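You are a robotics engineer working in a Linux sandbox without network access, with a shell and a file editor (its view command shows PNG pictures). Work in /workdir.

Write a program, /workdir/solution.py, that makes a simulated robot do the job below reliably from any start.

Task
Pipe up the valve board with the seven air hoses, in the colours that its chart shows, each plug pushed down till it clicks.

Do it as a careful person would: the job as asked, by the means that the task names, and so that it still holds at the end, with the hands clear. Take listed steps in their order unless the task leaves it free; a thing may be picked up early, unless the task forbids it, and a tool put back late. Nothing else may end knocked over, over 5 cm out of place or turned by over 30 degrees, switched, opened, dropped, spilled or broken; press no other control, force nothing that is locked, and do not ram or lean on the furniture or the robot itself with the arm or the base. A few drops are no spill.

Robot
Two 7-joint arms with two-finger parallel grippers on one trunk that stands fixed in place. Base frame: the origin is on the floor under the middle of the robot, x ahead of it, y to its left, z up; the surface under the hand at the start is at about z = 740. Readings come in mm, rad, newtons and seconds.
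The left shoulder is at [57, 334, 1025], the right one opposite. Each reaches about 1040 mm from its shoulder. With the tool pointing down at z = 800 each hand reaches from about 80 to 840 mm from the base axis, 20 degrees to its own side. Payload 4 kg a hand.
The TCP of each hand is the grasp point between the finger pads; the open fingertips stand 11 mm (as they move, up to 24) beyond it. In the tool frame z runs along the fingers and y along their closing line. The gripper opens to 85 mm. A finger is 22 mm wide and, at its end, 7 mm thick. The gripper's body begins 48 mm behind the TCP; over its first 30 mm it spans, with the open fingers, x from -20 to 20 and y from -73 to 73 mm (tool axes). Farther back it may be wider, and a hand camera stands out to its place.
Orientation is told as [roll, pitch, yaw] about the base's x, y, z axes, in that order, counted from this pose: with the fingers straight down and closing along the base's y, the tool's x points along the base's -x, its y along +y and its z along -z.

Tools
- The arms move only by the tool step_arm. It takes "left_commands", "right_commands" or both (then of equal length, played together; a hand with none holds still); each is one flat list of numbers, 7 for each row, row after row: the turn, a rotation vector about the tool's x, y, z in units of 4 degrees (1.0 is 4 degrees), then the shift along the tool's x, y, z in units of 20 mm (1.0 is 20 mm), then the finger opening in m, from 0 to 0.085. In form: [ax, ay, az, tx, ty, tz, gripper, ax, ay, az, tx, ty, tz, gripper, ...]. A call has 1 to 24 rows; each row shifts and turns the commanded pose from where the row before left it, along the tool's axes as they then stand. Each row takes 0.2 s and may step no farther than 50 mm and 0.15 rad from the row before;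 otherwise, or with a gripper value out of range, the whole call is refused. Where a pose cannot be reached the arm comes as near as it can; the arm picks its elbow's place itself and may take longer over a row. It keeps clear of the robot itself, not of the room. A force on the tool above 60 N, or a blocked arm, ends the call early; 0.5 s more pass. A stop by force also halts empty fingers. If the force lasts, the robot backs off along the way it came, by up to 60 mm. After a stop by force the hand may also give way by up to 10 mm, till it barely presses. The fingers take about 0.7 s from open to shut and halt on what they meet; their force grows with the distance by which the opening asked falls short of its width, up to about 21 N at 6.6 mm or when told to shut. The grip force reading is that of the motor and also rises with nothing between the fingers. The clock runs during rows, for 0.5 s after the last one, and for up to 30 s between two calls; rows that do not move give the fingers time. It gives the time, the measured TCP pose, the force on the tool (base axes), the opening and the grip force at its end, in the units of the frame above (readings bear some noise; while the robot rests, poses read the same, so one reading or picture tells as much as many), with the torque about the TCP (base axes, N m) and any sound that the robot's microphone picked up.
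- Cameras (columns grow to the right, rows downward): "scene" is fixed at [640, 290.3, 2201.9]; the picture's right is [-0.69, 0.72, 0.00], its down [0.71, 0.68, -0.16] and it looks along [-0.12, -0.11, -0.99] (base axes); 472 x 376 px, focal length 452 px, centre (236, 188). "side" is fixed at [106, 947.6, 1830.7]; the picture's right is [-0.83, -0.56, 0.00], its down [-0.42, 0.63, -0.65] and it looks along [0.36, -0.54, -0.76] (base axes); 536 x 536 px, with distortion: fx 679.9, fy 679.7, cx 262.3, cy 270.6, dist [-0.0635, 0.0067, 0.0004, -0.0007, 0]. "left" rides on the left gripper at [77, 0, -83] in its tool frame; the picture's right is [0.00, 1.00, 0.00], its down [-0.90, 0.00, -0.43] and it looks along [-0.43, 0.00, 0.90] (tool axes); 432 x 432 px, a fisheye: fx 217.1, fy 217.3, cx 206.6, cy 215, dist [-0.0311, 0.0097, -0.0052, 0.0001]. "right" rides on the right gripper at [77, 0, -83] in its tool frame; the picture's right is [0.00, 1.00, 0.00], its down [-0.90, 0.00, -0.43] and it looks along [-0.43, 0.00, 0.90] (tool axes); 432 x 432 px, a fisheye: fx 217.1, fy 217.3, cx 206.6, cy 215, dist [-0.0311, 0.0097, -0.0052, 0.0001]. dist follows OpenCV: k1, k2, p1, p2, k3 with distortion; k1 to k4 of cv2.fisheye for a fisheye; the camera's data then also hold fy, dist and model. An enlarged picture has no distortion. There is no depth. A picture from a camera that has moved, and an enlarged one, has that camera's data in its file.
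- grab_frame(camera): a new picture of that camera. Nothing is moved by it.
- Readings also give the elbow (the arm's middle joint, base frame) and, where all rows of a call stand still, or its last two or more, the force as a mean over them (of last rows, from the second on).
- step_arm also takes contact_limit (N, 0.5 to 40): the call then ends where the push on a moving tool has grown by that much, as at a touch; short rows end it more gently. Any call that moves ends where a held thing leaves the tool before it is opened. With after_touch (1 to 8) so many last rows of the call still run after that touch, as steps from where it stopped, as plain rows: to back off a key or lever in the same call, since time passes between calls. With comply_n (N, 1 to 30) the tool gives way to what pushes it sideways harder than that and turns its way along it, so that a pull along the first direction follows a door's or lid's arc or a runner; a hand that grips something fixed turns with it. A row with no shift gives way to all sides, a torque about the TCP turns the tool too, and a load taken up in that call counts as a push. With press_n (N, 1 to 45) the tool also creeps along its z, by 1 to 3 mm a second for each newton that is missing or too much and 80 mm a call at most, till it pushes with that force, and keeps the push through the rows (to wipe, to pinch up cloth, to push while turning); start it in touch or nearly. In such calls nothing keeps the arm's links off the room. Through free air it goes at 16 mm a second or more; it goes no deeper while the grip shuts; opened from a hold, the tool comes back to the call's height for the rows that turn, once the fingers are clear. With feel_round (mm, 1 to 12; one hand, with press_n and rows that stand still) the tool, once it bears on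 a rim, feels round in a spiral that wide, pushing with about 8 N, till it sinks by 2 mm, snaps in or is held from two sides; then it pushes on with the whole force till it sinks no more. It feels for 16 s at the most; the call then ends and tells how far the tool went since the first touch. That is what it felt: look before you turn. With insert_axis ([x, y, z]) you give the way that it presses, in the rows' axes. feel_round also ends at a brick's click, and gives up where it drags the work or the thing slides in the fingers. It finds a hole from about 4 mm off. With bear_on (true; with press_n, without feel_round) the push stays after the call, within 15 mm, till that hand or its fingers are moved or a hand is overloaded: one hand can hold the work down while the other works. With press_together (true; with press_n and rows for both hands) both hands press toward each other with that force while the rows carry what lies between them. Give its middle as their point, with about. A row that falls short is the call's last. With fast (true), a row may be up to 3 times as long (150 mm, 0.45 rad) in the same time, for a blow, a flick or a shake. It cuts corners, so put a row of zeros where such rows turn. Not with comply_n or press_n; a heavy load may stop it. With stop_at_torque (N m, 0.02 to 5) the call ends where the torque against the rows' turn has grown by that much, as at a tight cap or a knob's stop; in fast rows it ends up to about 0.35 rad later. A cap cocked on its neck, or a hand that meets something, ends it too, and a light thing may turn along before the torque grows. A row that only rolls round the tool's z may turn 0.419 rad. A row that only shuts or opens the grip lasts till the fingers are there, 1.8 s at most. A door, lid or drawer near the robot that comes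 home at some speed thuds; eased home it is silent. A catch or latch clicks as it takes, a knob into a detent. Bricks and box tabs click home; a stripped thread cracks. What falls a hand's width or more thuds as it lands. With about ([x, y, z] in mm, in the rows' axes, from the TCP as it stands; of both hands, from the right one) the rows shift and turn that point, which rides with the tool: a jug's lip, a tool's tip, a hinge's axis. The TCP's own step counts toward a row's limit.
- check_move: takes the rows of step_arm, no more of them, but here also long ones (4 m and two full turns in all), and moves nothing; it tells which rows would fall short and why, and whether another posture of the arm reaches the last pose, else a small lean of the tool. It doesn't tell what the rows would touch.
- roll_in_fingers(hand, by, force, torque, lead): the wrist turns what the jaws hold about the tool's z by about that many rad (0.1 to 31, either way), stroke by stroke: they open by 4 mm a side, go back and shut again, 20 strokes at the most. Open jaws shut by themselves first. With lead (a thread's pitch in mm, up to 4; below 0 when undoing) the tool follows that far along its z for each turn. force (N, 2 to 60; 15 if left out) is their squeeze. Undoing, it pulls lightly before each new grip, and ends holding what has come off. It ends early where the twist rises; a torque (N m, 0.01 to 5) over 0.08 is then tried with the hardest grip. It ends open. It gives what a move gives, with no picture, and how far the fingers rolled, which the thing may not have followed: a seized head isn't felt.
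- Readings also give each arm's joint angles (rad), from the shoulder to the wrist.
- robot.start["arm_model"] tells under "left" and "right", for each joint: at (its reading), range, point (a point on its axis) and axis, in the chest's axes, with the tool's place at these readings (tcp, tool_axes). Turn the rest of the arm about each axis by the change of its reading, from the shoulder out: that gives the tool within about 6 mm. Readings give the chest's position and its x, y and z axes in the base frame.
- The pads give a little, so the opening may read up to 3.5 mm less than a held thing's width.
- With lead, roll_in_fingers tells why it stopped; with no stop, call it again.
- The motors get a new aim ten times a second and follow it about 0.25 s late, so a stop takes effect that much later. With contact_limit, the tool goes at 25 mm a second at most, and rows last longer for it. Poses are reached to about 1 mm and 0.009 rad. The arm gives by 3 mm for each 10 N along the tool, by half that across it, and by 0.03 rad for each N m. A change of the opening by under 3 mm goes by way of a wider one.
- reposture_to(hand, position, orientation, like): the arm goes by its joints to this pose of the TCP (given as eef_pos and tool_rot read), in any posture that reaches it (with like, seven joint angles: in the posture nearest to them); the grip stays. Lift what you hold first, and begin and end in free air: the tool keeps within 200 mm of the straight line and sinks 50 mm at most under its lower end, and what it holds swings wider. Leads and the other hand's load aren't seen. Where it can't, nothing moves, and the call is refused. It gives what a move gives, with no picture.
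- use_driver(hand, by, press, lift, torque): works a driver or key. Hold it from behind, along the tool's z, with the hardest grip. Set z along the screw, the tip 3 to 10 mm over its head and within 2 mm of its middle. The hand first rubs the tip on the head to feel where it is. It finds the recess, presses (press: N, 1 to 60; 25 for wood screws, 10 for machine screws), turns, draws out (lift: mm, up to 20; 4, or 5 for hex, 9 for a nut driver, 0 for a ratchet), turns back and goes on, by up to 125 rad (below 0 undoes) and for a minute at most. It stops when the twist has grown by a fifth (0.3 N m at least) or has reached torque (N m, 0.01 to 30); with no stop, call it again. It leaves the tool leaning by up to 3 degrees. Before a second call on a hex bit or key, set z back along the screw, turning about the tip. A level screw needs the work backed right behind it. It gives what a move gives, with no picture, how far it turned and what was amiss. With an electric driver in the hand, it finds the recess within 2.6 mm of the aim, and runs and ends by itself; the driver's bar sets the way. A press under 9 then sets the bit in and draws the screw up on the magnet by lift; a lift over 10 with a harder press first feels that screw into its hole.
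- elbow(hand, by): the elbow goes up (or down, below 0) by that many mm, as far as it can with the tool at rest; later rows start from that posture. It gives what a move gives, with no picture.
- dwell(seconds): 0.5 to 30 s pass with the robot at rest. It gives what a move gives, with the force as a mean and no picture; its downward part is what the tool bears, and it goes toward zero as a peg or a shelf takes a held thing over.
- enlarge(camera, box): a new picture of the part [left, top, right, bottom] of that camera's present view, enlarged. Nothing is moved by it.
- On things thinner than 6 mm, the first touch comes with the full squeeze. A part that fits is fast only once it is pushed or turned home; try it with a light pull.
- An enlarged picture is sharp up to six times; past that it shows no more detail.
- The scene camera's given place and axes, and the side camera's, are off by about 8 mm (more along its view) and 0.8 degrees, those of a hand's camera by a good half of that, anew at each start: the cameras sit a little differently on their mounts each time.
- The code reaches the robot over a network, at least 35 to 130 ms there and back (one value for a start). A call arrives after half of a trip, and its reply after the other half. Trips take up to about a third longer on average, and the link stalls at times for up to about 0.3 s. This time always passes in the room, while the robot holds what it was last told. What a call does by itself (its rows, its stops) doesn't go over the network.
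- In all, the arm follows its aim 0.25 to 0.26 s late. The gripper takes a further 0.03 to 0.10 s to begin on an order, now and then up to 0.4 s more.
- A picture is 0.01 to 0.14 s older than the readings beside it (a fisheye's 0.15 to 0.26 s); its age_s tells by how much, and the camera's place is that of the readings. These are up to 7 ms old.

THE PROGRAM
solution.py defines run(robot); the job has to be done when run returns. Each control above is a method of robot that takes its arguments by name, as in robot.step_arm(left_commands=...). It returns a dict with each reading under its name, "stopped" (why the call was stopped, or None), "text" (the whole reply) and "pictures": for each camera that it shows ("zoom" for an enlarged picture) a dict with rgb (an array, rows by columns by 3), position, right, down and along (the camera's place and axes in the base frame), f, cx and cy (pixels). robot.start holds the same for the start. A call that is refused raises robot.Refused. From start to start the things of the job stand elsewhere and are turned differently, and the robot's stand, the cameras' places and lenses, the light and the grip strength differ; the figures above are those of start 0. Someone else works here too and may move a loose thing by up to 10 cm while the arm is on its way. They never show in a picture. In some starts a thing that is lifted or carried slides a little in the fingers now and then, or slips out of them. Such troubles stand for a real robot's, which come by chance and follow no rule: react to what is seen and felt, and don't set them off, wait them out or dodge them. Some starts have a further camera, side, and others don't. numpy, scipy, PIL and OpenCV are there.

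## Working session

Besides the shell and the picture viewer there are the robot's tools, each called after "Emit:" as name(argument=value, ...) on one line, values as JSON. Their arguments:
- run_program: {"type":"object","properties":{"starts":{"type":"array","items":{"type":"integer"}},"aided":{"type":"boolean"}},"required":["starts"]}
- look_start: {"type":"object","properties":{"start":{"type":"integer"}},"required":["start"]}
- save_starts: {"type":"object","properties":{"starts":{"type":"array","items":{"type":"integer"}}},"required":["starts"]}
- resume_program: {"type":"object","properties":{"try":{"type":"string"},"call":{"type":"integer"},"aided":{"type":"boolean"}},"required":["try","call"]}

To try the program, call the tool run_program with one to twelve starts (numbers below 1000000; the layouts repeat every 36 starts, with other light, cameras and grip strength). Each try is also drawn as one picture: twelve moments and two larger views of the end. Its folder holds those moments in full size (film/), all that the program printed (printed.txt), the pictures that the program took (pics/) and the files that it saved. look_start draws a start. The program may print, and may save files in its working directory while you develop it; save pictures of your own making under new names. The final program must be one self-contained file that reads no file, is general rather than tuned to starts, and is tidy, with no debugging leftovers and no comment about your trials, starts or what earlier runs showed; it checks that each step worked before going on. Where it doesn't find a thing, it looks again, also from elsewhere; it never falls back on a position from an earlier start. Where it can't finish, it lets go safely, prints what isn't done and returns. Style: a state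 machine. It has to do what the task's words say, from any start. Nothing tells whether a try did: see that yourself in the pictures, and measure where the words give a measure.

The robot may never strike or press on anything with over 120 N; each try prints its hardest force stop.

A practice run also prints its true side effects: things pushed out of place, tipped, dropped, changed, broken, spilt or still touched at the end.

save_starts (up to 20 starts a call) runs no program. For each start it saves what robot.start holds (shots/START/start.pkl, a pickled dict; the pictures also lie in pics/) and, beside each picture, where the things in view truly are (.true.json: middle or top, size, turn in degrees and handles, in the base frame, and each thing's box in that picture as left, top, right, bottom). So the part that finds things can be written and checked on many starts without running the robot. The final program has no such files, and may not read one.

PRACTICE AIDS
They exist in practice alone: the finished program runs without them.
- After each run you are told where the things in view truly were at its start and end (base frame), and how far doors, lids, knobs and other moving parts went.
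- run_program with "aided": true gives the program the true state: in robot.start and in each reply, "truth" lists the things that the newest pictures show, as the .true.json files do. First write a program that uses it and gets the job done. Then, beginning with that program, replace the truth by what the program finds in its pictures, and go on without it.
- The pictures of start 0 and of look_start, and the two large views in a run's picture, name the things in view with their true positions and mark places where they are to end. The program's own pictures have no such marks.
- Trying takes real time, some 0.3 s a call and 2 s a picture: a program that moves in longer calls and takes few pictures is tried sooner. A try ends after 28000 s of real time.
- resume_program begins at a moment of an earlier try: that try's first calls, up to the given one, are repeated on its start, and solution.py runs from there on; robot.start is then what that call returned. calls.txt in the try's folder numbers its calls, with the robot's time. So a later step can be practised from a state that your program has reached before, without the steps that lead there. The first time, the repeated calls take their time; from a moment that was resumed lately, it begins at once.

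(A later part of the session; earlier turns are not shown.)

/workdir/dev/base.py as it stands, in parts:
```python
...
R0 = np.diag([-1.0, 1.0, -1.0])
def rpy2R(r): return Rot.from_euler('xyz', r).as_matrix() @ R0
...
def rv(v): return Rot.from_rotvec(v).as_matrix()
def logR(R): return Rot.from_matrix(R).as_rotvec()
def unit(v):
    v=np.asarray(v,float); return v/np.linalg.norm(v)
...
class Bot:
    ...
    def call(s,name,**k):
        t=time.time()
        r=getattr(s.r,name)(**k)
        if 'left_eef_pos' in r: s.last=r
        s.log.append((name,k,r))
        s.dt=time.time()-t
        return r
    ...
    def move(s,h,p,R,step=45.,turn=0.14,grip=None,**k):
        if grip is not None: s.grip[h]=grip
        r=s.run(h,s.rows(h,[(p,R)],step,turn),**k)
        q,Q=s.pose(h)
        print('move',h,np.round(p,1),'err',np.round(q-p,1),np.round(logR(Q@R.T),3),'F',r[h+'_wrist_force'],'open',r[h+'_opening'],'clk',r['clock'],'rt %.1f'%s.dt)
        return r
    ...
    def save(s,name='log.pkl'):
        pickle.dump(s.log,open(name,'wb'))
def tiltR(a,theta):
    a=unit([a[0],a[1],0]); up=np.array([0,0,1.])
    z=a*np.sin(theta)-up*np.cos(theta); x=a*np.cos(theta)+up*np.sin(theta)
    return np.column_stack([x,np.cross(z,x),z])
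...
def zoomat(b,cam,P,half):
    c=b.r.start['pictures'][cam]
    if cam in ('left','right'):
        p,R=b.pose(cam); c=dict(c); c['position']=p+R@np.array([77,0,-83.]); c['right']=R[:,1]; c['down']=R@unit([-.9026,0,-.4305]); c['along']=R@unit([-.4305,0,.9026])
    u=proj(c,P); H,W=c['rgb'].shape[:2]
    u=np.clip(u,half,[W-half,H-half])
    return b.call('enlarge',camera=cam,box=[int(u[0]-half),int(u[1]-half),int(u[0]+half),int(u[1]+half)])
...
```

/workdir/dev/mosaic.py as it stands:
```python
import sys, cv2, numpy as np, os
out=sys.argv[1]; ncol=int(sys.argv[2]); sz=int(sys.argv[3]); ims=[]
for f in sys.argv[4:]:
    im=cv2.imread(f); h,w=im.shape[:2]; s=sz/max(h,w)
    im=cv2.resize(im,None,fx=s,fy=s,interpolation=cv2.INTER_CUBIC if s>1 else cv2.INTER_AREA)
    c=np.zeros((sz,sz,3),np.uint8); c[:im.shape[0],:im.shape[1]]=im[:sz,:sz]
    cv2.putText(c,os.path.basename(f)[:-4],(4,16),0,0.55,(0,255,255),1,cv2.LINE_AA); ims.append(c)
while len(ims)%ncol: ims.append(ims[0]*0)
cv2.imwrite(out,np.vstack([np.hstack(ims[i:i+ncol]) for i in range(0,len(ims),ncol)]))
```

Emit:
run_program(starts=[0], aided=true)

```text
start 0: the program ran to its end; ended at 48 s after 43 calls; force stops 0; side effects: ah red0 b is still touched; picture: runs/004_start0/film.png
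truly, at the start (base frame, mm): red air hose middle [450.0, 495.0, 743.0]; red hose plug middle [413.0, 388.0, 746.0], turned 170.0 degrees; red hose plug middle [452.0, 381.0, 746.0], turned -9.0 degrees; blue air hose middle [527.0, 491.0, 743.0]; blue hose plug middle [537.0, 378.0, 746.0], turned -165.0 degrees; blue hose plug middle [575.0, 389.0, 746.0], turned 16.0 degrees; blue air hose middle [585.0, -247.0, 743.0]; blue hose plug middle [593.0, -133.0, 746.0], turned 165.0 degrees; blue hose plug middle [632.0, -143.0, 746.0], turned -14.0 degrees; blue air hose middle [786.0, 474.0, 743.0]; blue hose plug middle [761.0, 363.0, 746.0], turned 177.0 degrees; blue hose plug middle [800.0, 361.0, 746.0], turned -2.0 degrees; white air hose middle [510.0, -247.0, 743.0]; white hose plug middle [486.0, -136.0, 746.0], turned -178.0 degrees; white hose plug middle [526.0, -134.0, 746.0], turned -178.0 degrees; white air hose middle [628.0, 518.0, 743.0]
truly, at the end (base frame, mm): red air hose middle [557.0, 162.0, 1054.0]; red hose plug middle [547.0, 132.0, 861.0], turned 102.0 degrees; red hose plug middle [543.0, 147.0, 1157.0], turned -101.0 degrees; blue air hose middle [527.0, 491.0, 743.0]; blue hose plug middle [537.0, 378.0, 746.0], turned -165.0 degrees; blue hose plug middle [575.0, 389.0, 746.0], turned 16.0 degrees; blue air hose middle [585.0, -247.0, 743.0]; blue hose plug middle [593.0, -133.0, 746.0], turned 165.0 degrees; blue hose plug middle [632.0, -143.0, 746.0], turned -14.0 degrees; blue air hose middle [786.0, 474.0, 743.0]; blue hose plug middle [761.0, 363.0, 746.0], turned 177.0 degrees; blue hose plug middle [800.0, 361.0, 746.0], turned -2.0 degrees; white air hose middle [510.0, -247.0, 743.0]; white hose plug middle [486.0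, -136.0, 746.0], turned -178.0 degrees; white hose plug middle [526.0, -134.0, 746.0], turned -178.0 degrees; white air hose middle [628.0, 518.0, 743.0]
, 0.2, -0.9] open 12.8 clk 41.5 rt 7.1
    {'name': 'red air hose', 'centre': [540.0, 355.0, 817.0], 'corners': [[431.0, 376.0, 747.0], [543.0, 273.0, 868.0], [594.0, 380.0, 821.0], [580.0, 387.0, 793.0]], 'top_z': 895.0}
    {'name': 'red hose plug', 'centre': [408.0, 376.0, 747.0], 'yaw': 89.0, 'tilt': 90, 'foot_top_z': [738.0, 755.0]}
    {'name': 'red hose plug', 'centre': [543.0, 273.0, 845.0], 'yaw': -101.0, 'tilt': 1, 'foot_top_z': [822.0, 869.0]}
    {'name': 'red air hose', 'centre': [540.0, 355.0, 817.0], 'corners': [[431.0, 376.0, 747.0], [543.0, 273.0, 868.0], [594.0, 380.0, 820.0], [580.0, 387.0, 792.0]], 'top_z': 895.0}
    {'name': 'red hose plug', 'centre': [408.0, 377.0, 747.0], 'yaw': 89.0, 'tilt': 90, 'foot_top_z': [738.0, 755.0]}
    {'name': 'red hose plug', 'centre': [543.0, 272.0, 845.0], 'yaw': -101.0, 'tilt': 1, 'foot_top_z': [822.0, 869.0]}
move left [540 130 860] err [ 1.8  2.8 -2.5] [ 0.003 -0.001 -0.002] F [0.0, 0.4, -0.8] open 12.8 clk 43.2 rt 5.2
    {'name': 'red air hose', 'centre': [527.0, 256.0, 812.0], 'corners': [[427.0, 348.0, 748.0], [545.0, 149.0, 864.0], [576.0, 260.0, 814.0], [427.0, 348.0, 748.0]], 'top_z': 889.0}
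    {'name': 'red hose plug', 'centre': [410.0, 363.0, 747.0], 'yaw': 51.0, 'tilt': 88, 'foot_top_z': [737.0, 757.0]}
    {'name': 'red hose plug', 'centre': [545.0, 149.0, 841.0], 'yaw': -101.0, 'tilt': 1, 'foot_top_z': [818.0, 865.0]}
move left [ 540  130 1000] err [-4.3 -3.3 -0.2] [ 0.    -0.001 -0.004] F [0.1, 0.1, -1.4] open 12.8 clk 45.1 rt 4.8
    {'name': 'red air hose', 'centre': [561.0, 224.0, 915.0], 'corners': [[519.0, 292.0, 774.0], [538.0, 143.0, 1006.0], [538.0, 143.0, 1006.0], [597.0, 232.0, 903.0]], 'top_z': 1029.0}
    {'name': 'red hose plug', 'centre': [507.0, 303.0, 758.0], 'yaw': 75.0, 'tilt': 45, 'foot_top_z': [735.0, 781.0]}
    {'name': 'red hose plug', 'centre': [538.0, 143.0, 984.0], 'yaw': -101.0, 'tilt': 1, 'foot_top_z': [960.0, 1007.0]}
move left [ 540  130 1200] err [  0.9   0.7 -26.3] [-0.002  0.     0.003] F [0.1, -0.1, 0.4] open 12.8 clk 47.8 rt 6.0
    {'name': 'red air hose', 'centre': [557.0, 160.0, 1054.0], 'corners': [[543.0, 147.0, 1180.0], [548.0, 130.0, 884.0], [578.0, 172.0, 1063.0], [550.0, 177.0, 1145.0]], 'top_z': 1200.0}
    {'name': 'red hose plug', 'centre': [548.0, 125.0, 862.0], 'yaw': 103.0, 'tilt': 14, 'foot_top_z': [838.0, 887.0]}
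    {'name': 'red hose plug', 'centre': [543.0, 147.0, 1157.0], 'yaw': -101.0, 'tilt': 1, 'foot_top_z': [1134.0, 1181.0]}
```

```bash
cd /workdir; cut -c1-220 runs/004_start0/printed.txt | head -70; ls runs/004_start0/pics | grep png; P=runs/004_start0/pics; python3 dev/mosaic.py v/a.png 4 480 $(ls $P/*.png | grep -v 000_)
```

```text
move left [690 400 860] err [-0.5 -3.1 -1. ] [-0.005  0.005  0.   ] F [1.0, 0.5, 0.1] open 12.1 clk 3.0 rt 2.0
still [689.4, 397.0, 859.7] [0.0, -0.002, 1.569]
still [689.3, 397.0, 859.6] [0.0, -0.002, 1.569]
still [689.3, 397.0, 859.6] [0.0, -0.002, 1.569]
move left [690 400 860] err [-0.1  0.8 -0.5] [ 0.     0.    -0.002] F [0.1, -0.6, 0.7] open 12.1 clk 6.0 rt 1.0
move left [690 400 860] err [0.2 0.5 0.3] [ 0.002 -0.    -0.002] F [-0.1, -0.2, -0.2] open 12.1 clk 6.7 rt 0.8
move left [690 400 860] err [-0.5 -0.1 -0.1] [-0.004  0.005  0.003] F [0.2, 0.2, -0.3] open 12.1 clk 7.4 rt 0.7
move left [690 400 775] err [3.6 1.7 0.7] [-0.001 -0.004  0.003] F [0.5, 0.0, 2.2] open 0.0 clk 8.4 rt 0.9
grip left 0.0 0.0 17.4 [-0.1, 0.2, 0.6]
STOPPED stopped in row 13 (left hand): the force on the tool changed by as much as was asked; the commanded pose now lies on the row's line, as far along as the tool got
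touch 0.0 [691.8, 400.9, 763.7] [0.4, -1.1, 0.5] 0.0 12.3
move left [690 400 775] err [0.1 0.  0.4] [-0.002 -0.002 -0.005] F [-0.4, -0.5, 0.0] open 12.8 clk 13.5 rt 1.5
grip left 0.013 12.8 0.0 [-0.3, 0.2, -1.0]
STOPPED stopped in row 13 (left hand): the force on the tool changed by as much as was asked; the commanded pose now lies on the row's line, as far along as the tool got
touch 0.013 [690.8, 399.5, 764.4] [-0.1, -0.2, 1.4] 12.8 17.5
move left [690 400 775] err [-0.1  0.2  0.8] [ 0.004 -0.005  0.003] F [0.9, 0.1, -0.5] open 25.1 clk 18.8 rt 1.4
grip left 0.025 25.1 0.1 [-0.7, 0.6, -0.1]
STOPPED stopped in row 12 (left hand): the force on the tool changed by as much as was asked; the commanded pose now lies on the row's line, as far along as the tool got
touch 0.025 [688.9, 400.6, 763.9] [0.0, 0.7, 0.9] 25.1 22.5
move left [690 400 775] err [-1.   0.6 -0.2] [-0.002  0.001  0.003] F [-0.2, 0.3, 0.3] open 39.9 clk 23.3 rt 1.1
grip left 0.04 39.9 0.1 [0.6, -0.3, -0.1]
STOPPED stopped in row 13 (left hand): the force on the tool changed by as much as was asked; the commanded pose now lies on the row's line, as far along as the tool got
touch 0.04 [689.5, 400.2, 762.5] [0.8, 0.5, 0.2] 39.9 27.1
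clock: 27.1
left_eef_pos: [689.5, 400.2, 762.5]
left_tool_rot: [0.001, 0.002, 1.574]
left_wrist_force: [0.8, 0.5, 0.2]
left_wrist_torque: [-0.02, 0.02, 0.0]
left_opening: 39.9
left_gripper_force: 0.2
left_joint angles: [-0.284, 1.093, -0.407, 1.054, 0.41, 1.07, 1.449]
left_elbow: [416.8, 439.2, 1221.2]
right_eef_pos: [449.1, -98.6, 1070.8]
right_tool_rot: [0.0, 0.0, 0.0]
right_wrist_force: [-0.6, 0.8, -0.2]
right_wrist_torque: [0.01, -0.04, 0.01]
right_opening: 85.1
right_gripper_force: 0.0
right_joint angles: [0.278, 0.37, -0.386, 1.349, 0.138, 1.449, 2.485]
right_elbow: [206.3, -294.3, 1418.3]
left joints allow a turn about the tool's z of: [1.92, -5.236]
chest position: [-0.2, -0.1, 1024.9]
chest axes: [[1.0, 0.0, 0.0], [0.0, 1.0, 0.0], [0.0, 0.0, 1.0]]
stopped in row 13 (left hand): the force on the tool changed by as much as was asked; the commanded pose now lies on the row's line, as far along as the tool got
move left [690 400 860] err [ 2.2  1.7 -1.6] [-0.004 -0.002 -0.006] F [0.0, 0.0, -1.2] open 25.0 clk 28.3 rt 1.3
move left [452 400 860] err [-1.8 -2.4  5.7] [0.005 0.    0.004] F [0.2, -0.3, -0.8] open 25.0 clk 30.6 rt 2.6
move left [454.6 397.2 797.5] err [-1.2  0.3 -1.5] [-0.001  0.006  0.002] F [0.4, 0.1, 0.1] open 24.9 clk 31.5 rt 1.0
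move left [454.6 397.2 772.5] err [ 1.6  0.3 -1.1] [-0.001  0.003  0.001] F [-0.9, -0.2, 0.5] open 25.3 clk 32.3 rt 0.7
STOPPED stopped in row 12 (left hand): the force on the tool changed by as much as was asked; the commanded pose now lies on the row's line, as far along as the tool got
touch [456.2 397.4 761.6] [0.9, -0.3, 1.0] [453.92367096 383.16636721 740.57092433]
move left [456.2 397.4 763.1] err [-0.8  0.  -0.3] [0.    0.001 0.   ] F [-0.6, 0.5, 0.7] open 24.8 clk 36.1 rt 1.0
grip left 0.0 12.8 20.6 [0.2, -0.7, 0.8]
move left [455.5 397.4 842.9] err [-0.5  3.   0.7] [ 0.002 -0.003 -0.005] F [0.6, -0.3, 0.0] open 12.8 clk 38.5 rt 1.9
    {'name': 'red air hose', 'centre': [459.0, 490.0, 769.0], 'corners': [[413.0, 410.0, 746.0], [456.0, 407.0, 827.0], [496.0, 552.0, 758.0], [469.0, 556.0, 744.0]], 'top_z': 827.0}
    {'name': 'red hose plug', 'centre': [409.0, 388.0, 747.0], 'yaw': 171.0, 'tilt': 90, 'foot_top_z': [738.0, 756.0]}
    {'name': 'red hose plug', 'centre': [453.0, 384.0, 828.0], 'yaw': 165.0, 'tilt': 90, 'foot_top_z': [821.0, 834.0]}
move left [540 260 860] err [ 0.5 -3.2  1.8] [-0.002 -0.001  0.004] F [-0.2, 0.2, -0.9] open 12.8 clk 41.5 rt 7.1
    {'name': 'red air hose', 'centre': [540.0, 355.0, 817.0], 'corners': [[431.0, 376.0, 747.0], [543.0, 273.0, 868.0], [594.0, 380.0, 821.0], [580.0, 387.0, 793.0]], 'top_z': 895.0}
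    {'name': 'red hose plug', 'centre': [408.0, 376.0, 747.0], 'yaw': 89.0, 'tilt': 90, 'foot_top_z': [738.0, 755.0]}
    {'name': 'red hose plug', 'centre': [543.0, 273.0, 845.0], 'yaw': -101.0, 'tilt': 1, 'foot_top_z': [822.0, 869.0]}
    {'name': 'red air hose', 'centre': [540.0, 355.0, 817.0], 'corners': [[431.0, 376.0, 747.0], [543.0, 273.0, 868.0], [594.0, 380.0, 820.0], [580.0, 387.0, 792.0]], 'top_z': 895.0}
    {'name': 'red hose plug', 'centre': [408.0, 377.0, 747.0], 'yaw': 89.0, 'tilt': 90, 'foot_top_z': [738.0, 755.0]}
    {'name': 'red hose plug', 'centre': [543.0, 272.0, 845.0], 'yaw': -101.0, 'tilt': 1, 'foot_top_z': [822.0, 869.0]}
move left [540 130 860] err [ 1.8  2.8 -2.5] [ 0.003 -0.001 -0.002] F [0.0, 0.4, -0.8] open 12.8 clk 43.2 rt 5.2
    {'name': 'red air hose', 'centre': [527.0, 256.0, 812.0], 'corners': [[427.0, 348.0, 748.0], [545.0, 149.0, 864.0], [576.0, 260.0, 814.0], [427.0, 348.0, 748.0]], 'top_z': 889.0}
    {'name': 'red hose plug', 'centre': [410.0, 363.0, 747.0], 'yaw': 51.0, 'tilt': 88, 'foot_top_z': [737.0, 757.0]}
    {'name': 'red hose plug', 'centre': [545.0, 149.0, 841.0], 'yaw': -101.0, 'tilt': 1, 'foot_top_z': [818.0, 865.0]}
move left [ 540  130 1000] err [-4.3 -3.3 -0.2] [ 0.    -0.001 -0.004] F [0.1, 0.1, -1.4] open 12.8 clk 45.1 rt 4.8
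    {'name': 'red air hose', 'centre': [561.0, 224.0, 915.0], 'corners': [[519.0, 292.0, 774.0], [538.0, 143.0, 1006.0], [538.0, 143.0, 1006.0], [597.0, 232.0, 903.0]], 'top_z': 1029.0}
    {'name': 'red hose plug', 'centre': [507.0, 303.0, 758.0], 'yaw': 75.0, 'tilt': 45, 'foot_top_z': [735.0, 781.0]}
000_left.png
000_right.png
000_scene.png
000_side.png
029_zoom.png
033_zoom.png
034_zoom.png
036_zoom.png
038_zoom.png
039_zoom.png
042_zoom.png
043_zoom.png
044_left.png
046_zoom.png
048_zoom.png
051_zoom.png
```

View /workdir/v/a.png

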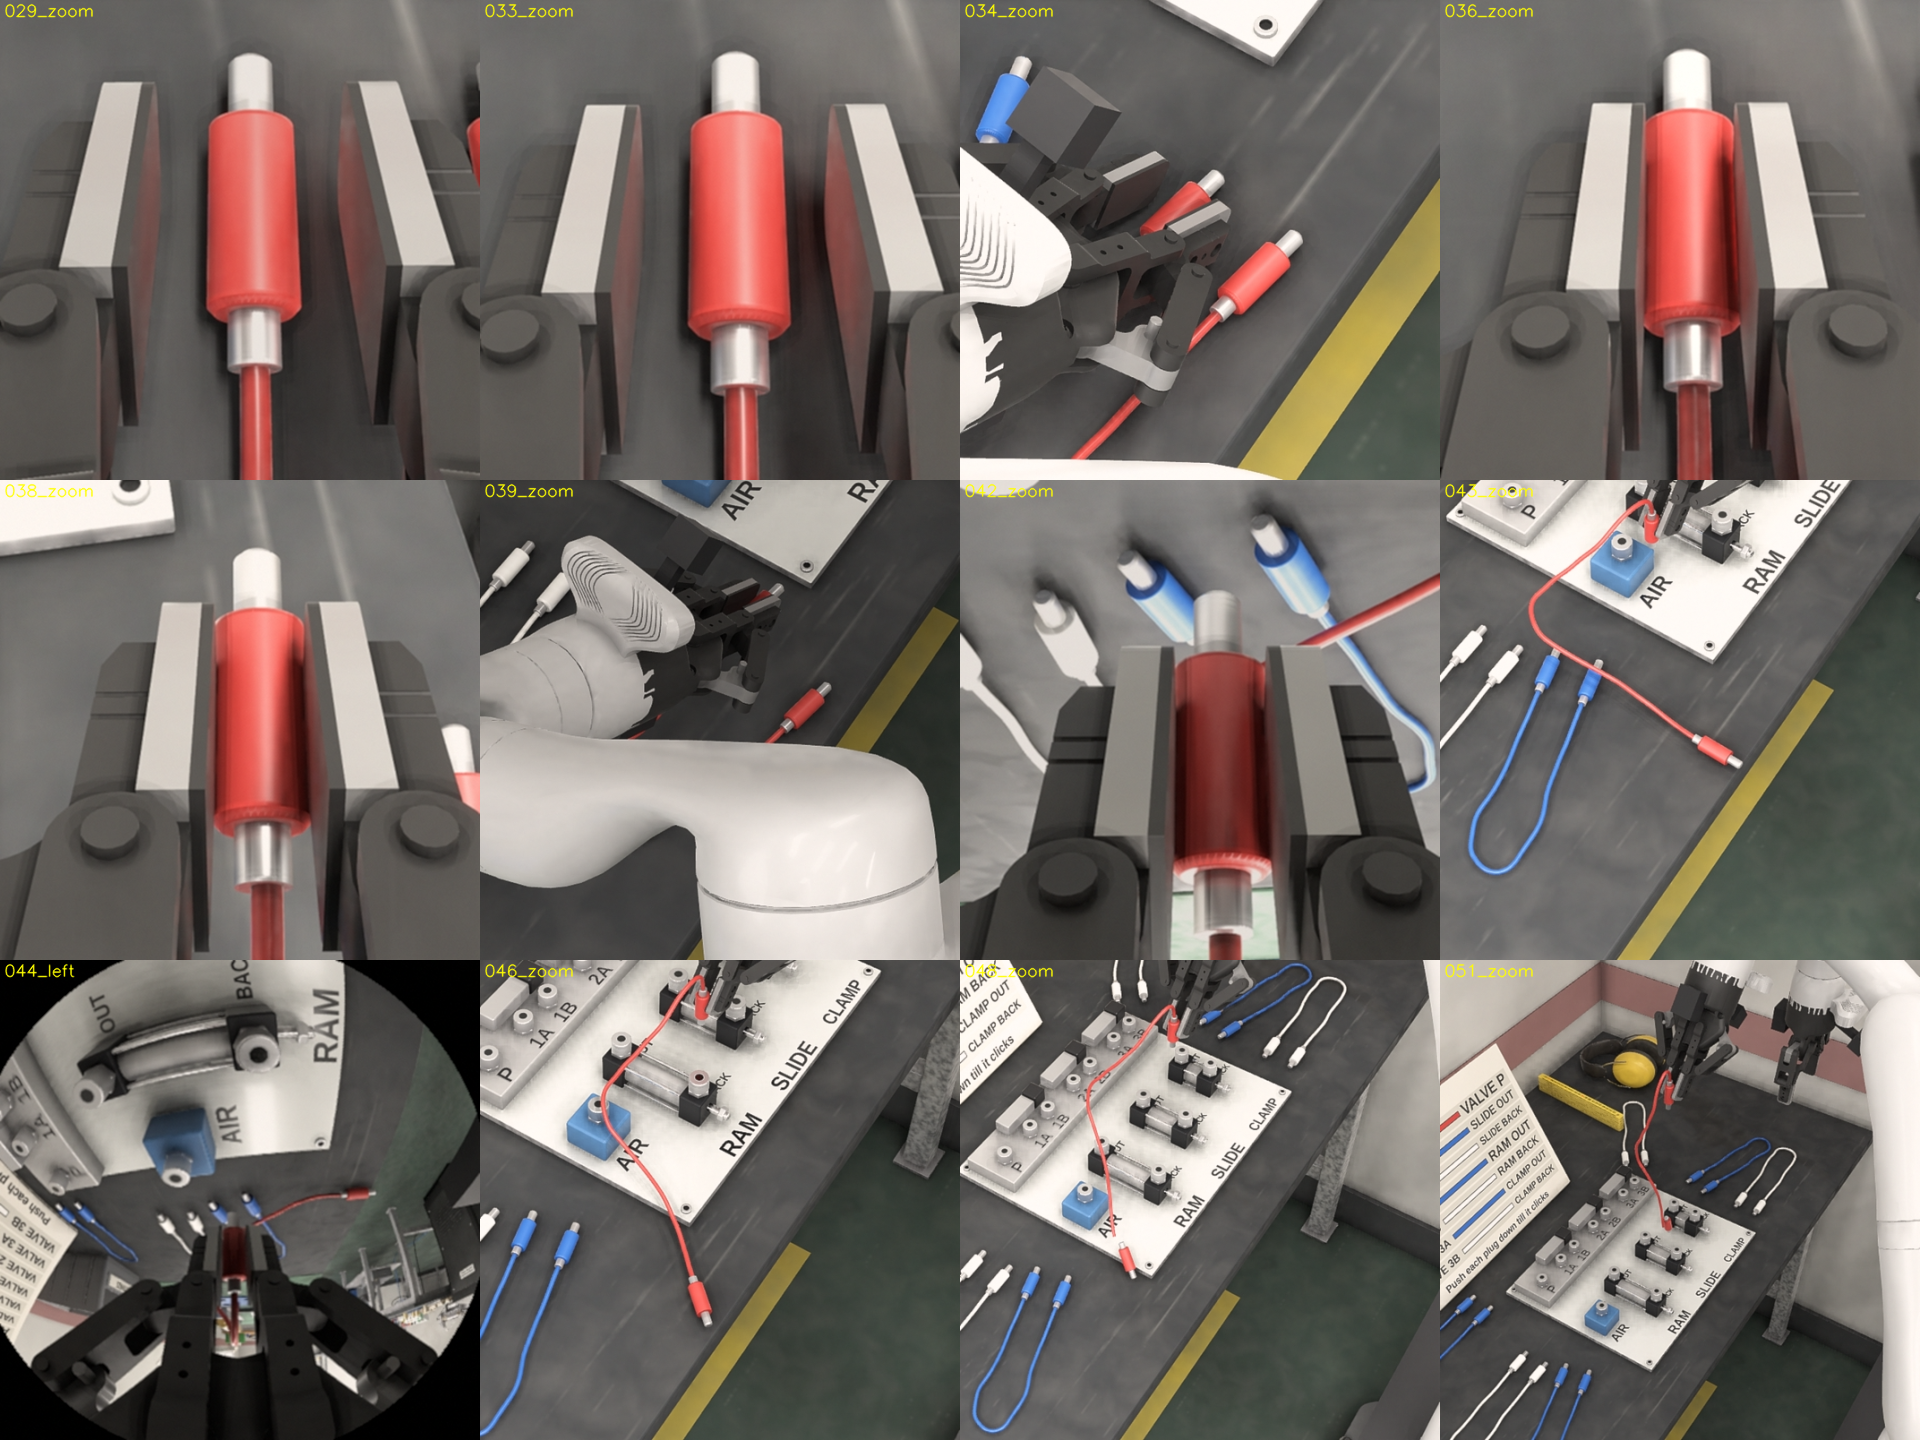

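```bash
cd /workdir/dev && cat > an1.py <<'EOF'
from base import *
log=pickle.load(open('../runs/004_start0/log.pkl','rb'))
s=pickle.load(open('../shots/0/start.pkl','rb'))
p=np.array(s['left_eef_pos']);R=rpy2R(s['left_tool_rot'])
for name,k,r in log:
    if name!='step_arm': continue
    rows=np.array(k['left_commands']).reshape(-1,7)
    for q in rows:
        p=p+R@q[3:6]*20; R=R@rv(q[:3]*4*D)
    pm=np.array(r['left_eef_pos']);Rm=rpy2R(r['left_tool_rot'])
    if r['stopped']:
        d=unit(R@rows[-1][3:6]); p=p+d*((pm-p)@d)
    print(len(rows),np.round(pm-p,1),np.round(logR(Rm@R.T),4),r['stopped'] is not None, r['clock'])
EOF
python3 an1.py
cat > e3.py <<'EOF'
def run(robot):
    b=Bot(robot)
    b.move('right',[400,-400,1070],R0)
    h='left'
    for (x,y,z,yaw,th) in [(620,130,960,0,0),(620,210,900,0,0),(620,50,900,0,0),(700,200,900,0,-10),(700,60,900,0,-10),(590,130,900,90,20),(590,60,920,90,0),(520,130,920,180,10)]:
        a=[-np.cos(yaw*D),-np.sin(yaw*D),0]
        R=tiltR(a,th*D)
        if yaw==180: b.move(h,[x,y,z],tiltR([1,-1,0],0))
        b.move(h,[x,y,z],R)
        b.run(h,[[0]*6+[0.085]]*2)
        b.call('grab_frame',camera=h)
        for P in ([540,210,790],[540,60,790],[660,210,790],[660,60,790]):
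            zoomat(b,h,P,62)
    b.move(h,[600,130,1000],tiltR([0,-1,0],0))
    b.move(h,[640,330,900],tiltR([0,-1,0],0))
    b.move(h,[690,330,830],tiltR([0,1,0],0)@np.eye(3)) if False else None
    R=tiltR([0,-1,0],-60*D)
    b.move(h,[690,560,850],R,grip=0.0)
    down=R.T@[0,0,-1]/20*4
    r=b.run(h,[[0,0,0,*down,0.0]]*24,contact_limit=3)
    print('camera touch',r['left_eef_pos'],r['left_wrist_force'],r['left_wrist_torque'],r['left_tool_rot'])
    zoomat(b,'side',[690,500,780],70)
    zoomat(b,'scene',[690,500,780],50)
    b.save()
EOF
cat base.py e3.py > ../solution.py
```

```text
12 [-0.5 -3.1 -1. ] [-0.005   0.005   0.0002] False 3.0
1 [-0.6 -3.  -0.3] [ 0.002  -0.     -0.0018] False 3.7
1 [-0.7 -3.  -0.4] [ 0.002  -0.     -0.0018] False 4.5
1 [-0.7 -3.  -0.4] [ 0.002  -0.     -0.0018] False 5.2
1 [-0.8 -2.2 -0.9] [ 0.002  -0.     -0.0036] False 6.0
1 [-0.6 -1.7 -0.6] [ 0.004  -0.     -0.0054] False 6.7
1 [-1.1 -1.8 -0.7] [-0.      0.005  -0.0022] False 7.4
2 [ 2.1 -0.1 -0. ] [-0.001  0.001  0.001] False 8.4
1 [ 0.9 -0.2 -1.9] [-0.003  0.003  0.001] False 9.1
20 [ 0.2 -0.9  0. ] [-0.001  0.003  0.001] True 12.3
1 [ 0.4 -0.9  0.4] [-0.003   0.001  -0.0038] False 13.5
1 [ 0.3 -1.   0.3] [-0.003   0.001  -0.0038] False 14.3
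20 [ 1.  -1.4  0. ] [-0.003   0.003  -0.0038] True 17.5
1 [ 1.  -1.2  0.8] [ 0.001  -0.002  -0.0006] False 18.8
1 [ 1.  -1.2  0.7] [ 0.001  -0.002  -0.0006] False 19.5
20 [-0.1 -0.8 -0. ] [ 0.001  -0.002  -0.0006] True 22.5
1 [-1.1 -0.2 -0.2] [-0.001  -0.001   0.0026] False 23.3
1 [-1.1 -0.2 -0.2] [-0.001  -0.001   0.0026] False 24.0
20 [-0.6 -0.6  0. ] [-0.001  -0.001   0.0026] True 27.1
3 [ 1.5  1.2 -1.6] [-0.005  -0.003  -0.0032] False 28.3
8 [-0.3 -0.4  3.4] [ 0.0003 -0.0028  0.0003] False 30.6
2 [-1.3 -0.1  1.9] [-0.0006  0.0034  0.0022] False 31.5
1 [0.3 0.1 0.8] [-0.002   0.0061  0.0032] False 32.3
20 [0.3 0.  0. ] [-0.0002  0.0049  0.0029] True 35.3
1 [-0.5  0.  -0.3] [-0.      0.0058  0.0032] False 36.1
1 [-0.4  0.  -0.2] [-0.      0.0058  0.0032] False 37.5
2 [-0.5  3.   0.5] [ 0.0016  0.0031 -0.0015] False 38.5
12 [-0.1 -0.3  1.8] [-0.0003  0.0016  0.0028] False 41.5
3 [ 2.   2.5 -0.6] [0.0031 0.0011 0.0011] False 43.2
4 [-2.1 -1.3 -0.8] [ 0.0033  0.0001 -0.0031] False 45.1
5 [ -1.2  -1.2 -27.1] [0.0018 0.0004 0.0002] False 47.8
```

Emit:
run_program(starts=[0])

```text
start 0: the program ran to its end; ended at 40 s after 64 calls; force stops 0; side effects: none; picture: runs/005_start0/film.png
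truly, at the start (base frame, mm): red air hose middle [450.0, 495.0, 743.0]; red hose plug middle [413.0, 388.0, 746.0], turned 170.0 degrees; red hose plug middle [452.0, 381.0, 746.0], turned -9.0 degrees; blue air hose middle [527.0, 491.0, 743.0]; blue hose plug middle [537.0, 378.0, 746.0], turned -165.0 degrees; blue hose plug middle [575.0, 389.0, 746.0], turned 16.0 degrees; blue air hose middle [585.0, -247.0, 743.0]; blue hose plug middle [593.0, -133.0, 746.0], turned 165.0 degrees; blue hose plug middle [632.0, -143.0, 746.0], turned -14.0 degrees; blue air hose middle [786.0, 474.0, 743.0]; blue hose plug middle [761.0, 363.0, 746.0], turned 177.0 degrees; blue hose plug middle [800.0, 361.0, 746.0], turned -2.0 degrees; white air hose middle [510.0, -247.0, 743.0]; white hose plug middle [486.0, -136.0, 746.0], turned -178.0 degrees; white hose plug middle [526.0, -134.0, 746.0], turned -178.0 degrees; white air hose middle [628.0, 518.0, 743.0]
truly, at the end (base frame, mm): red air hose middle [450.0, 495.0, 743.0]; red hose plug middle [413.0, 388.0, 746.0], turned 170.0 degrees; red hose plug middle [452.0, 381.0, 746.0], turned -9.0 degrees; blue air hose middle [527.0, 491.0, 743.0]; blue hose plug middle [537.0, 378.0, 746.0], turned -165.0 degrees; blue hose plug middle [575.0, 389.0, 746.0], turned 16.0 degrees; blue air hose middle [585.0, -247.0, 743.0]; blue hose plug middle [593.0, -133.0, 746.0], turned 165.0 degrees; blue hose plug middle [632.0, -143.0, 746.0], turned -14.0 degrees; blue air hose middle [786.0, 474.0, 743.0]; blue hose plug middle [761.0, 363.0, 746.0], turned 177.0 degrees; blue hose plug middle [800.0, 361.0, 746.0], turned -2.0 degrees; white air hose middle [510.0, -247.0, 743.0]; white hose plug middle [486.0,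 -136.0, 746.0], turned -178.0 degrees; white hose plug middle [526.0, -134.0, 746.0], turned -178.0 degrees; white air hose middle [628.0, 518.0, 743.0]
move right [ 400 -400 1070] err [ 0.3  1.5 -3.7] [ 0.004 -0.002  0.001] F [-0.2, 0.0, -0.9] open 85.1 clk 2.7 rt 1.8
move left [620 130 960] err [-1.9  0.8  1. ] [ 0.    -0.002  0.002] F [0.4, 0.2, 0.1] open 85.2 clk 5.2 rt 1.3
move left [620 210 900] err [-1.1 -1.  -0.3] [-0.002  0.    -0.002] F [-0.2, 0.0, -0.3] open 85.2 clk 8.3 rt 0.8
move left [620  50 900] err [1.  1.9 0.8] [0.003 0.002 0.002] F [0.7, 0.4, 0.0] open 85.2 clk 10.8 rt 0.9
move left [700 200 900] err [ 2.1 -1.2 -1.7] [-0.007  0.009 -0.006] F [-0.3, 0.5, 0.5] open 85.2 clk 13.3 rt 0.8
move left [700  60 900] err [-1.6  2.7  0.7] [0.005 0.002 0.008] F [0.4, 0.4, 0.2] open 85.2 clk 15.8 rt 0.8
move left [590 130 900] err [ 2.5 -3.5 -1.5] [ 0.003 -0.004  0.005] F [-0.1, -0.3, 0.2] open 85.2 clk 19.9 rt 1.7
move left [590  60 920] err [2.  2.4 0.7] [-0.002  0.002 -0.004] F [1.7, -0.4, 0.2] open 85.2 clk 22.4 rt 0.8
move left [520 130 920] err [-2.5 -1.7 -0.6] [ 0.005 -0.005  0.002] F [0.1, -0.8, 0.2] open 85.2 clk 25.5 rt 1.0
move left [520 130 920] err [-0.1  1.3  1.3] [-0.002  0.001  0.003] F [0.0, -0.1, 0.1] open 85.2 clk 27.2 rt 1.0
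move left [ 600  130 1000] err [-0.9  0.8 -4.1] [0.    0.    0.002] F [-0.4, -0.3, 0.4] open 85.2 clk 31.3 rt 1.7
move left [640 330 900] err [3.1 0.9 0.5] [-0.004  0.002  0.   ] F [0.7, -0.8, -0.4] open 85.2 clk 32.9 rt 0.8
move left [690 560 850] err [ 0.3 -2.3  5.2] [ 0.004  0.003 -0.006] F [0.1, -0.7, -0.5] open 0.1 clk 35.0 rt 1.5
STOPPED stopped in row 22 (left hand): the force on the tool changed by as much as was asked; the commanded pose now lies on the row's line, as far along as the tool got
camera touch [690.3, 558.3, 773.2] [0.2, 0.2, -0.3] [-0.06, 0.03, -0.01] [0.006, -1.049, 1.558]
```

```bash
cd /workdir; P=runs/005_start0/pics; ls $P/*.png | wc -l; python3 dev/mosaic.py v/a.png 6 320 $(ls $P/*.png | grep -v 000_ | tail -30)
```

```text
46
```

View /workdir/v/a.png

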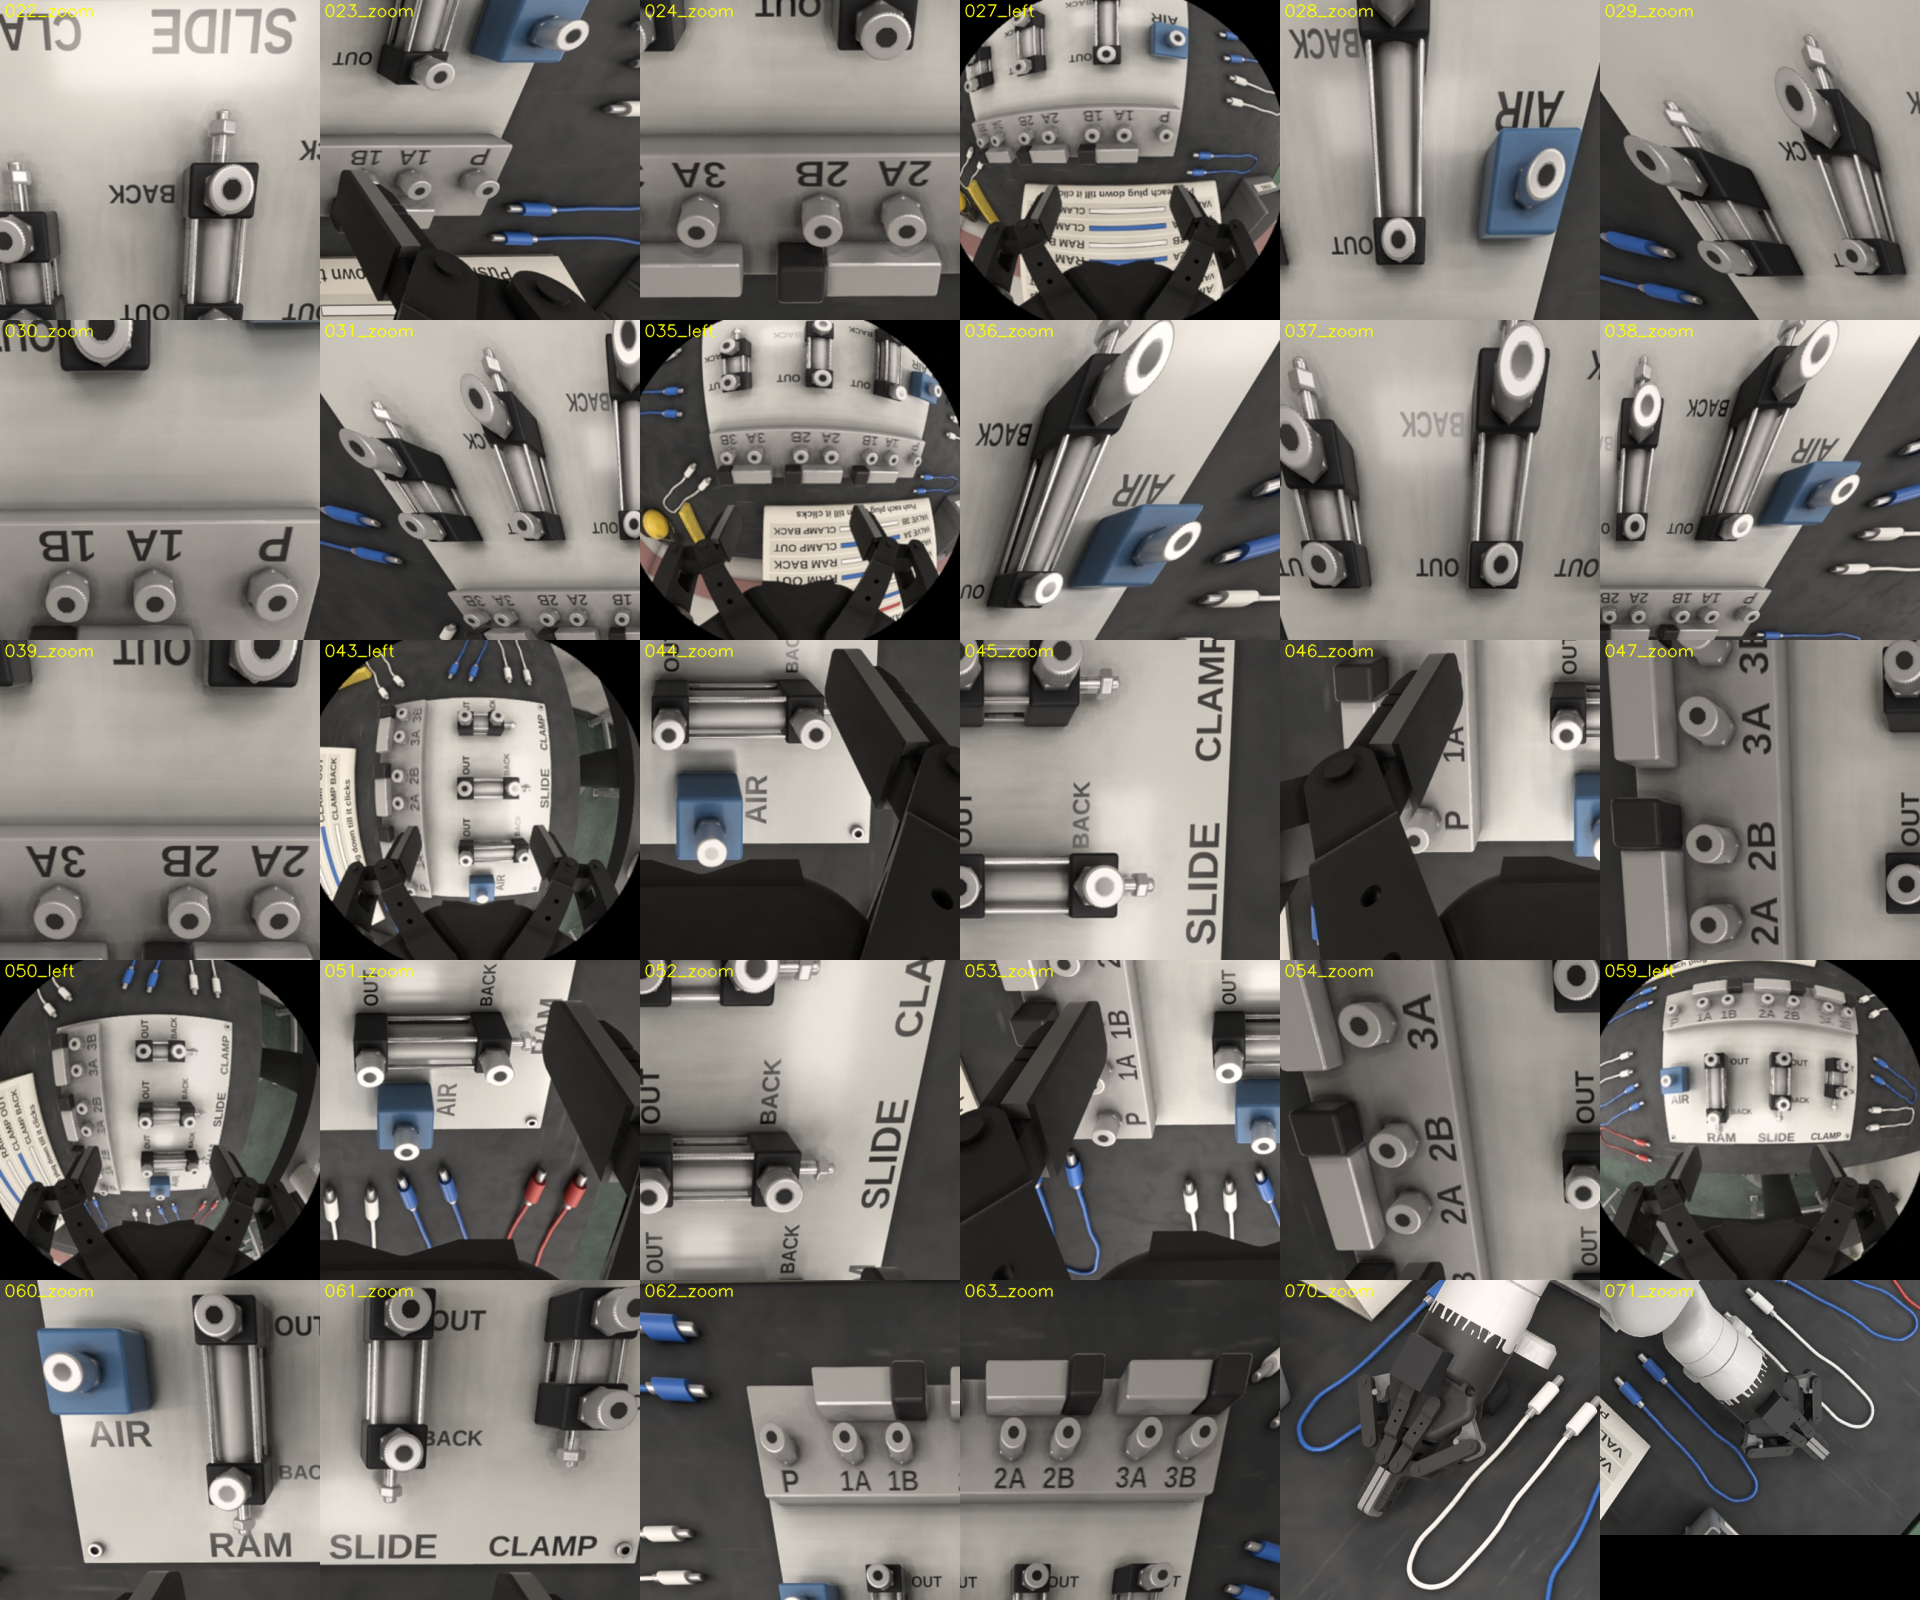

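```bash
cd /workdir/dev && cat > an2.py <<'EOF'
from base import *
from scipy.optimize import least_squares
log=pickle.load(open('../runs/005_start0/log.pkl','rb'))
views=[];last=None
for name,k,r in log:
    if name=='step_arm': last=r
    elif k.get('camera')=='left':
        c=list(r['pictures'].values())[0]
        views.append((c,np.array(last['left_eef_pos']),rpy2R(last['left_tool_rot'])))
for c,p,R in views[::5]:
    M=np.column_stack([c['right'],c['down'],c['along']])
    print(np.round(R.T@(c['position']-p),2),np.round(logR(R.T@M),4))
def ray(c,u):
    x=(u[...,0]-c['cx'])/c['f']; y=(u[...,1]-c['cy'])/c.get('fy',c['f'])
    return x[...,None]*c['right']+y[...,None]*c['down']+c['along']
obs=[]
for vi,(c,p,R) in enumerate(views):
    if c.get('model'): continue
    g=cv2.cvtColor(c['rgb'],cv2.COLOR_RGB2GRAY)
    found=[]
    for th in range(50,200,10):
        cs,_=cv2.findContours((g<th).astype(np.uint8),cv2.RETR_LIST,cv2.CHAIN_APPROX_NONE)
        for q in cs:
            A=cv2.contourArea(q)
            if A<80 or A>3000: continue
            e=cv2.fitEllipse(q)
            if abs(A/(np.pi*e[1][0]*e[1][1]/4)-1)>0.02: continue
            if g[int(np.clip(e[0][1],0,431)),int(np.clip(e[0][0],0,431))]>=th: continue
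            found.append((e[0][0],e[0][1],e[1][0],e[1][1]))
    found=np.array(found)
    while len(found):
        m=np.hypot(*(found[:,:2]-found[0,:2]).T)<4
        f=np.median(found[m],0); n=m.sum(); found=found[~m]
        if n>=2:
            d=ray(c,f[:2]); P=c['position']+d*(788-c['position'][2])/d[2]
            obs.append((vi,f,P))
pickle.dump((views,obs),open('obs.pkl','wb'))
import matplotlib
EOF
python3 an2.py; python3 - <<'EOF'
import pickle,numpy as np
views,obs=pickle.load(open('/workdir/dev/obs.pkl','rb'))
P=np.array([o[2] for o in obs]); used=np.zeros(len(P),bool)
for i in range(len(P)):
    if used[i]: continue
    m=(np.linalg.norm(P-P[i],axis=1)<13)&~used; used|=m
    print(m.sum(),np.round(P[m].mean(0),1),np.round(P[m].std(0),1))
EOF
```

```text
[ 77.73   1.16 -83.06] [-0.3467 -0.3485  1.5436]
[ 78.04   1.11 -82.95] [-0.3464 -0.3484  1.5424]
[ 77.38   1.1  -82.82] [-0.3473 -0.3482  1.5429]
[ 77.97   0.8  -83.31] [-0.3475 -0.347   1.5427]
[ 77.91   1.22 -83.16] [-0.3489 -0.3501  1.5418]
[ 75.72   1.14 -83.26] [-0.349  -0.3472  1.5437]
[ 75.84   1.28 -82.79] [-0.3492 -0.3497  1.5429]
[ 76.    -1.16 -82.85] [-0.3498 -0.3485  1.5431]Traceback (most recent call last):
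  File "/workdir/dev/an2.py", line 27, in <module>
    if abs(A/(np.pi*e[1][0]*e[1][1]/4)-1)>0.02: continue
           ~^^~~~~~~~~~~~~~~~~~~~~~~~~
ZeroDivisionError: float division by zero
Traceback (most recent call last):
  File "<stdin>", line 2, in <module>
FileNotFoundError: [Errno 2] No such file or directory: '/workdir/dev/obs.pkl'
```

```bash
cd /workdir/dev && sed -i 's/if abs(A\/(np.pi/if min(e[1])<3 or abs(A\/(np.pi/; /import matplotlib/d' an2.py && python3 an2.py >/dev/null; python3 - <<'EOF'
import pickle,numpy as np
views,obs=pickle.load(open('/workdir/dev/obs.pkl','rb'))
P=np.array([o[2] for o in obs]); used=np.zeros(len(P),bool)
for i in range(len(P)):
    if used[i]: continue
    m=(np.linalg.norm(P-P[i],axis=1)<13)&~used; used|=m
    print(m.sum(),np.round(P[m].mean(0),1),np.round(P[m].std(0),1))
EOF
python3 -c "import matplotlib; print(matplotlib.__version__)"; python3 -c "import numba"; python3 -c "import skimage"; python3 -c "import mujoco"
```

```text
13 [603.6 196.4 788. ] [1.9 3.8 0. ]
11 [576.9 274.7 788. ] [1.6 3.2 0. ]
8 [513.6 196.1 788. ] [2.1 3.6 0. ]
2 [480.3 269.9 788. ] [3.6 1.8 0. ]
9 [604.3 -15.7 788. ] [2.  3.9 0. ]
13 [604.   90.9 788. ] [2.  3.8 0. ]
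6 [556.3 -16.3 788. ] [2.1 3.3 0. ]
11 [535.1  91.  788. ] [2.  3.8 0. ]
2 [481.8 -34.  788. ] [4.1 0.2 0. ]
6 [701.9 213.1 788. ] [1.2 1.4 0. ]
7 [701.8 172.3 788. ] [1.3 1.5 0. ]
6 [702.  268.4 788. ] [0.7 1.5 0. ]
9 [702.2  72.2 788. ] [1.2 1.3 0. ]
8 [702.7  11.7 788. ] [1.1 1.2 0. ]
3 [704. -29. 788.] [0.5 0.8 0. ]
10 [701.7 112.2 788. ] [1.3 1.3 0. ]Traceback (most recent call last):
  File "<string>", line 1, in <module>
    import matplotlib; print(matplotlib.__version__)
    ^^^^^^^^^^^^^^^^^
ModuleNotFoundError: No module named 'matplotlib'
Traceback (most recent call last):
  File "<string>", line 1, in <module>
    import numba
ModuleNotFoundError: No module named 'numba'
Traceback (most recent call last):
  File "<string>", line 1, in <module>
    import skimage
ModuleNotFoundError: No module named 'skimage'
```

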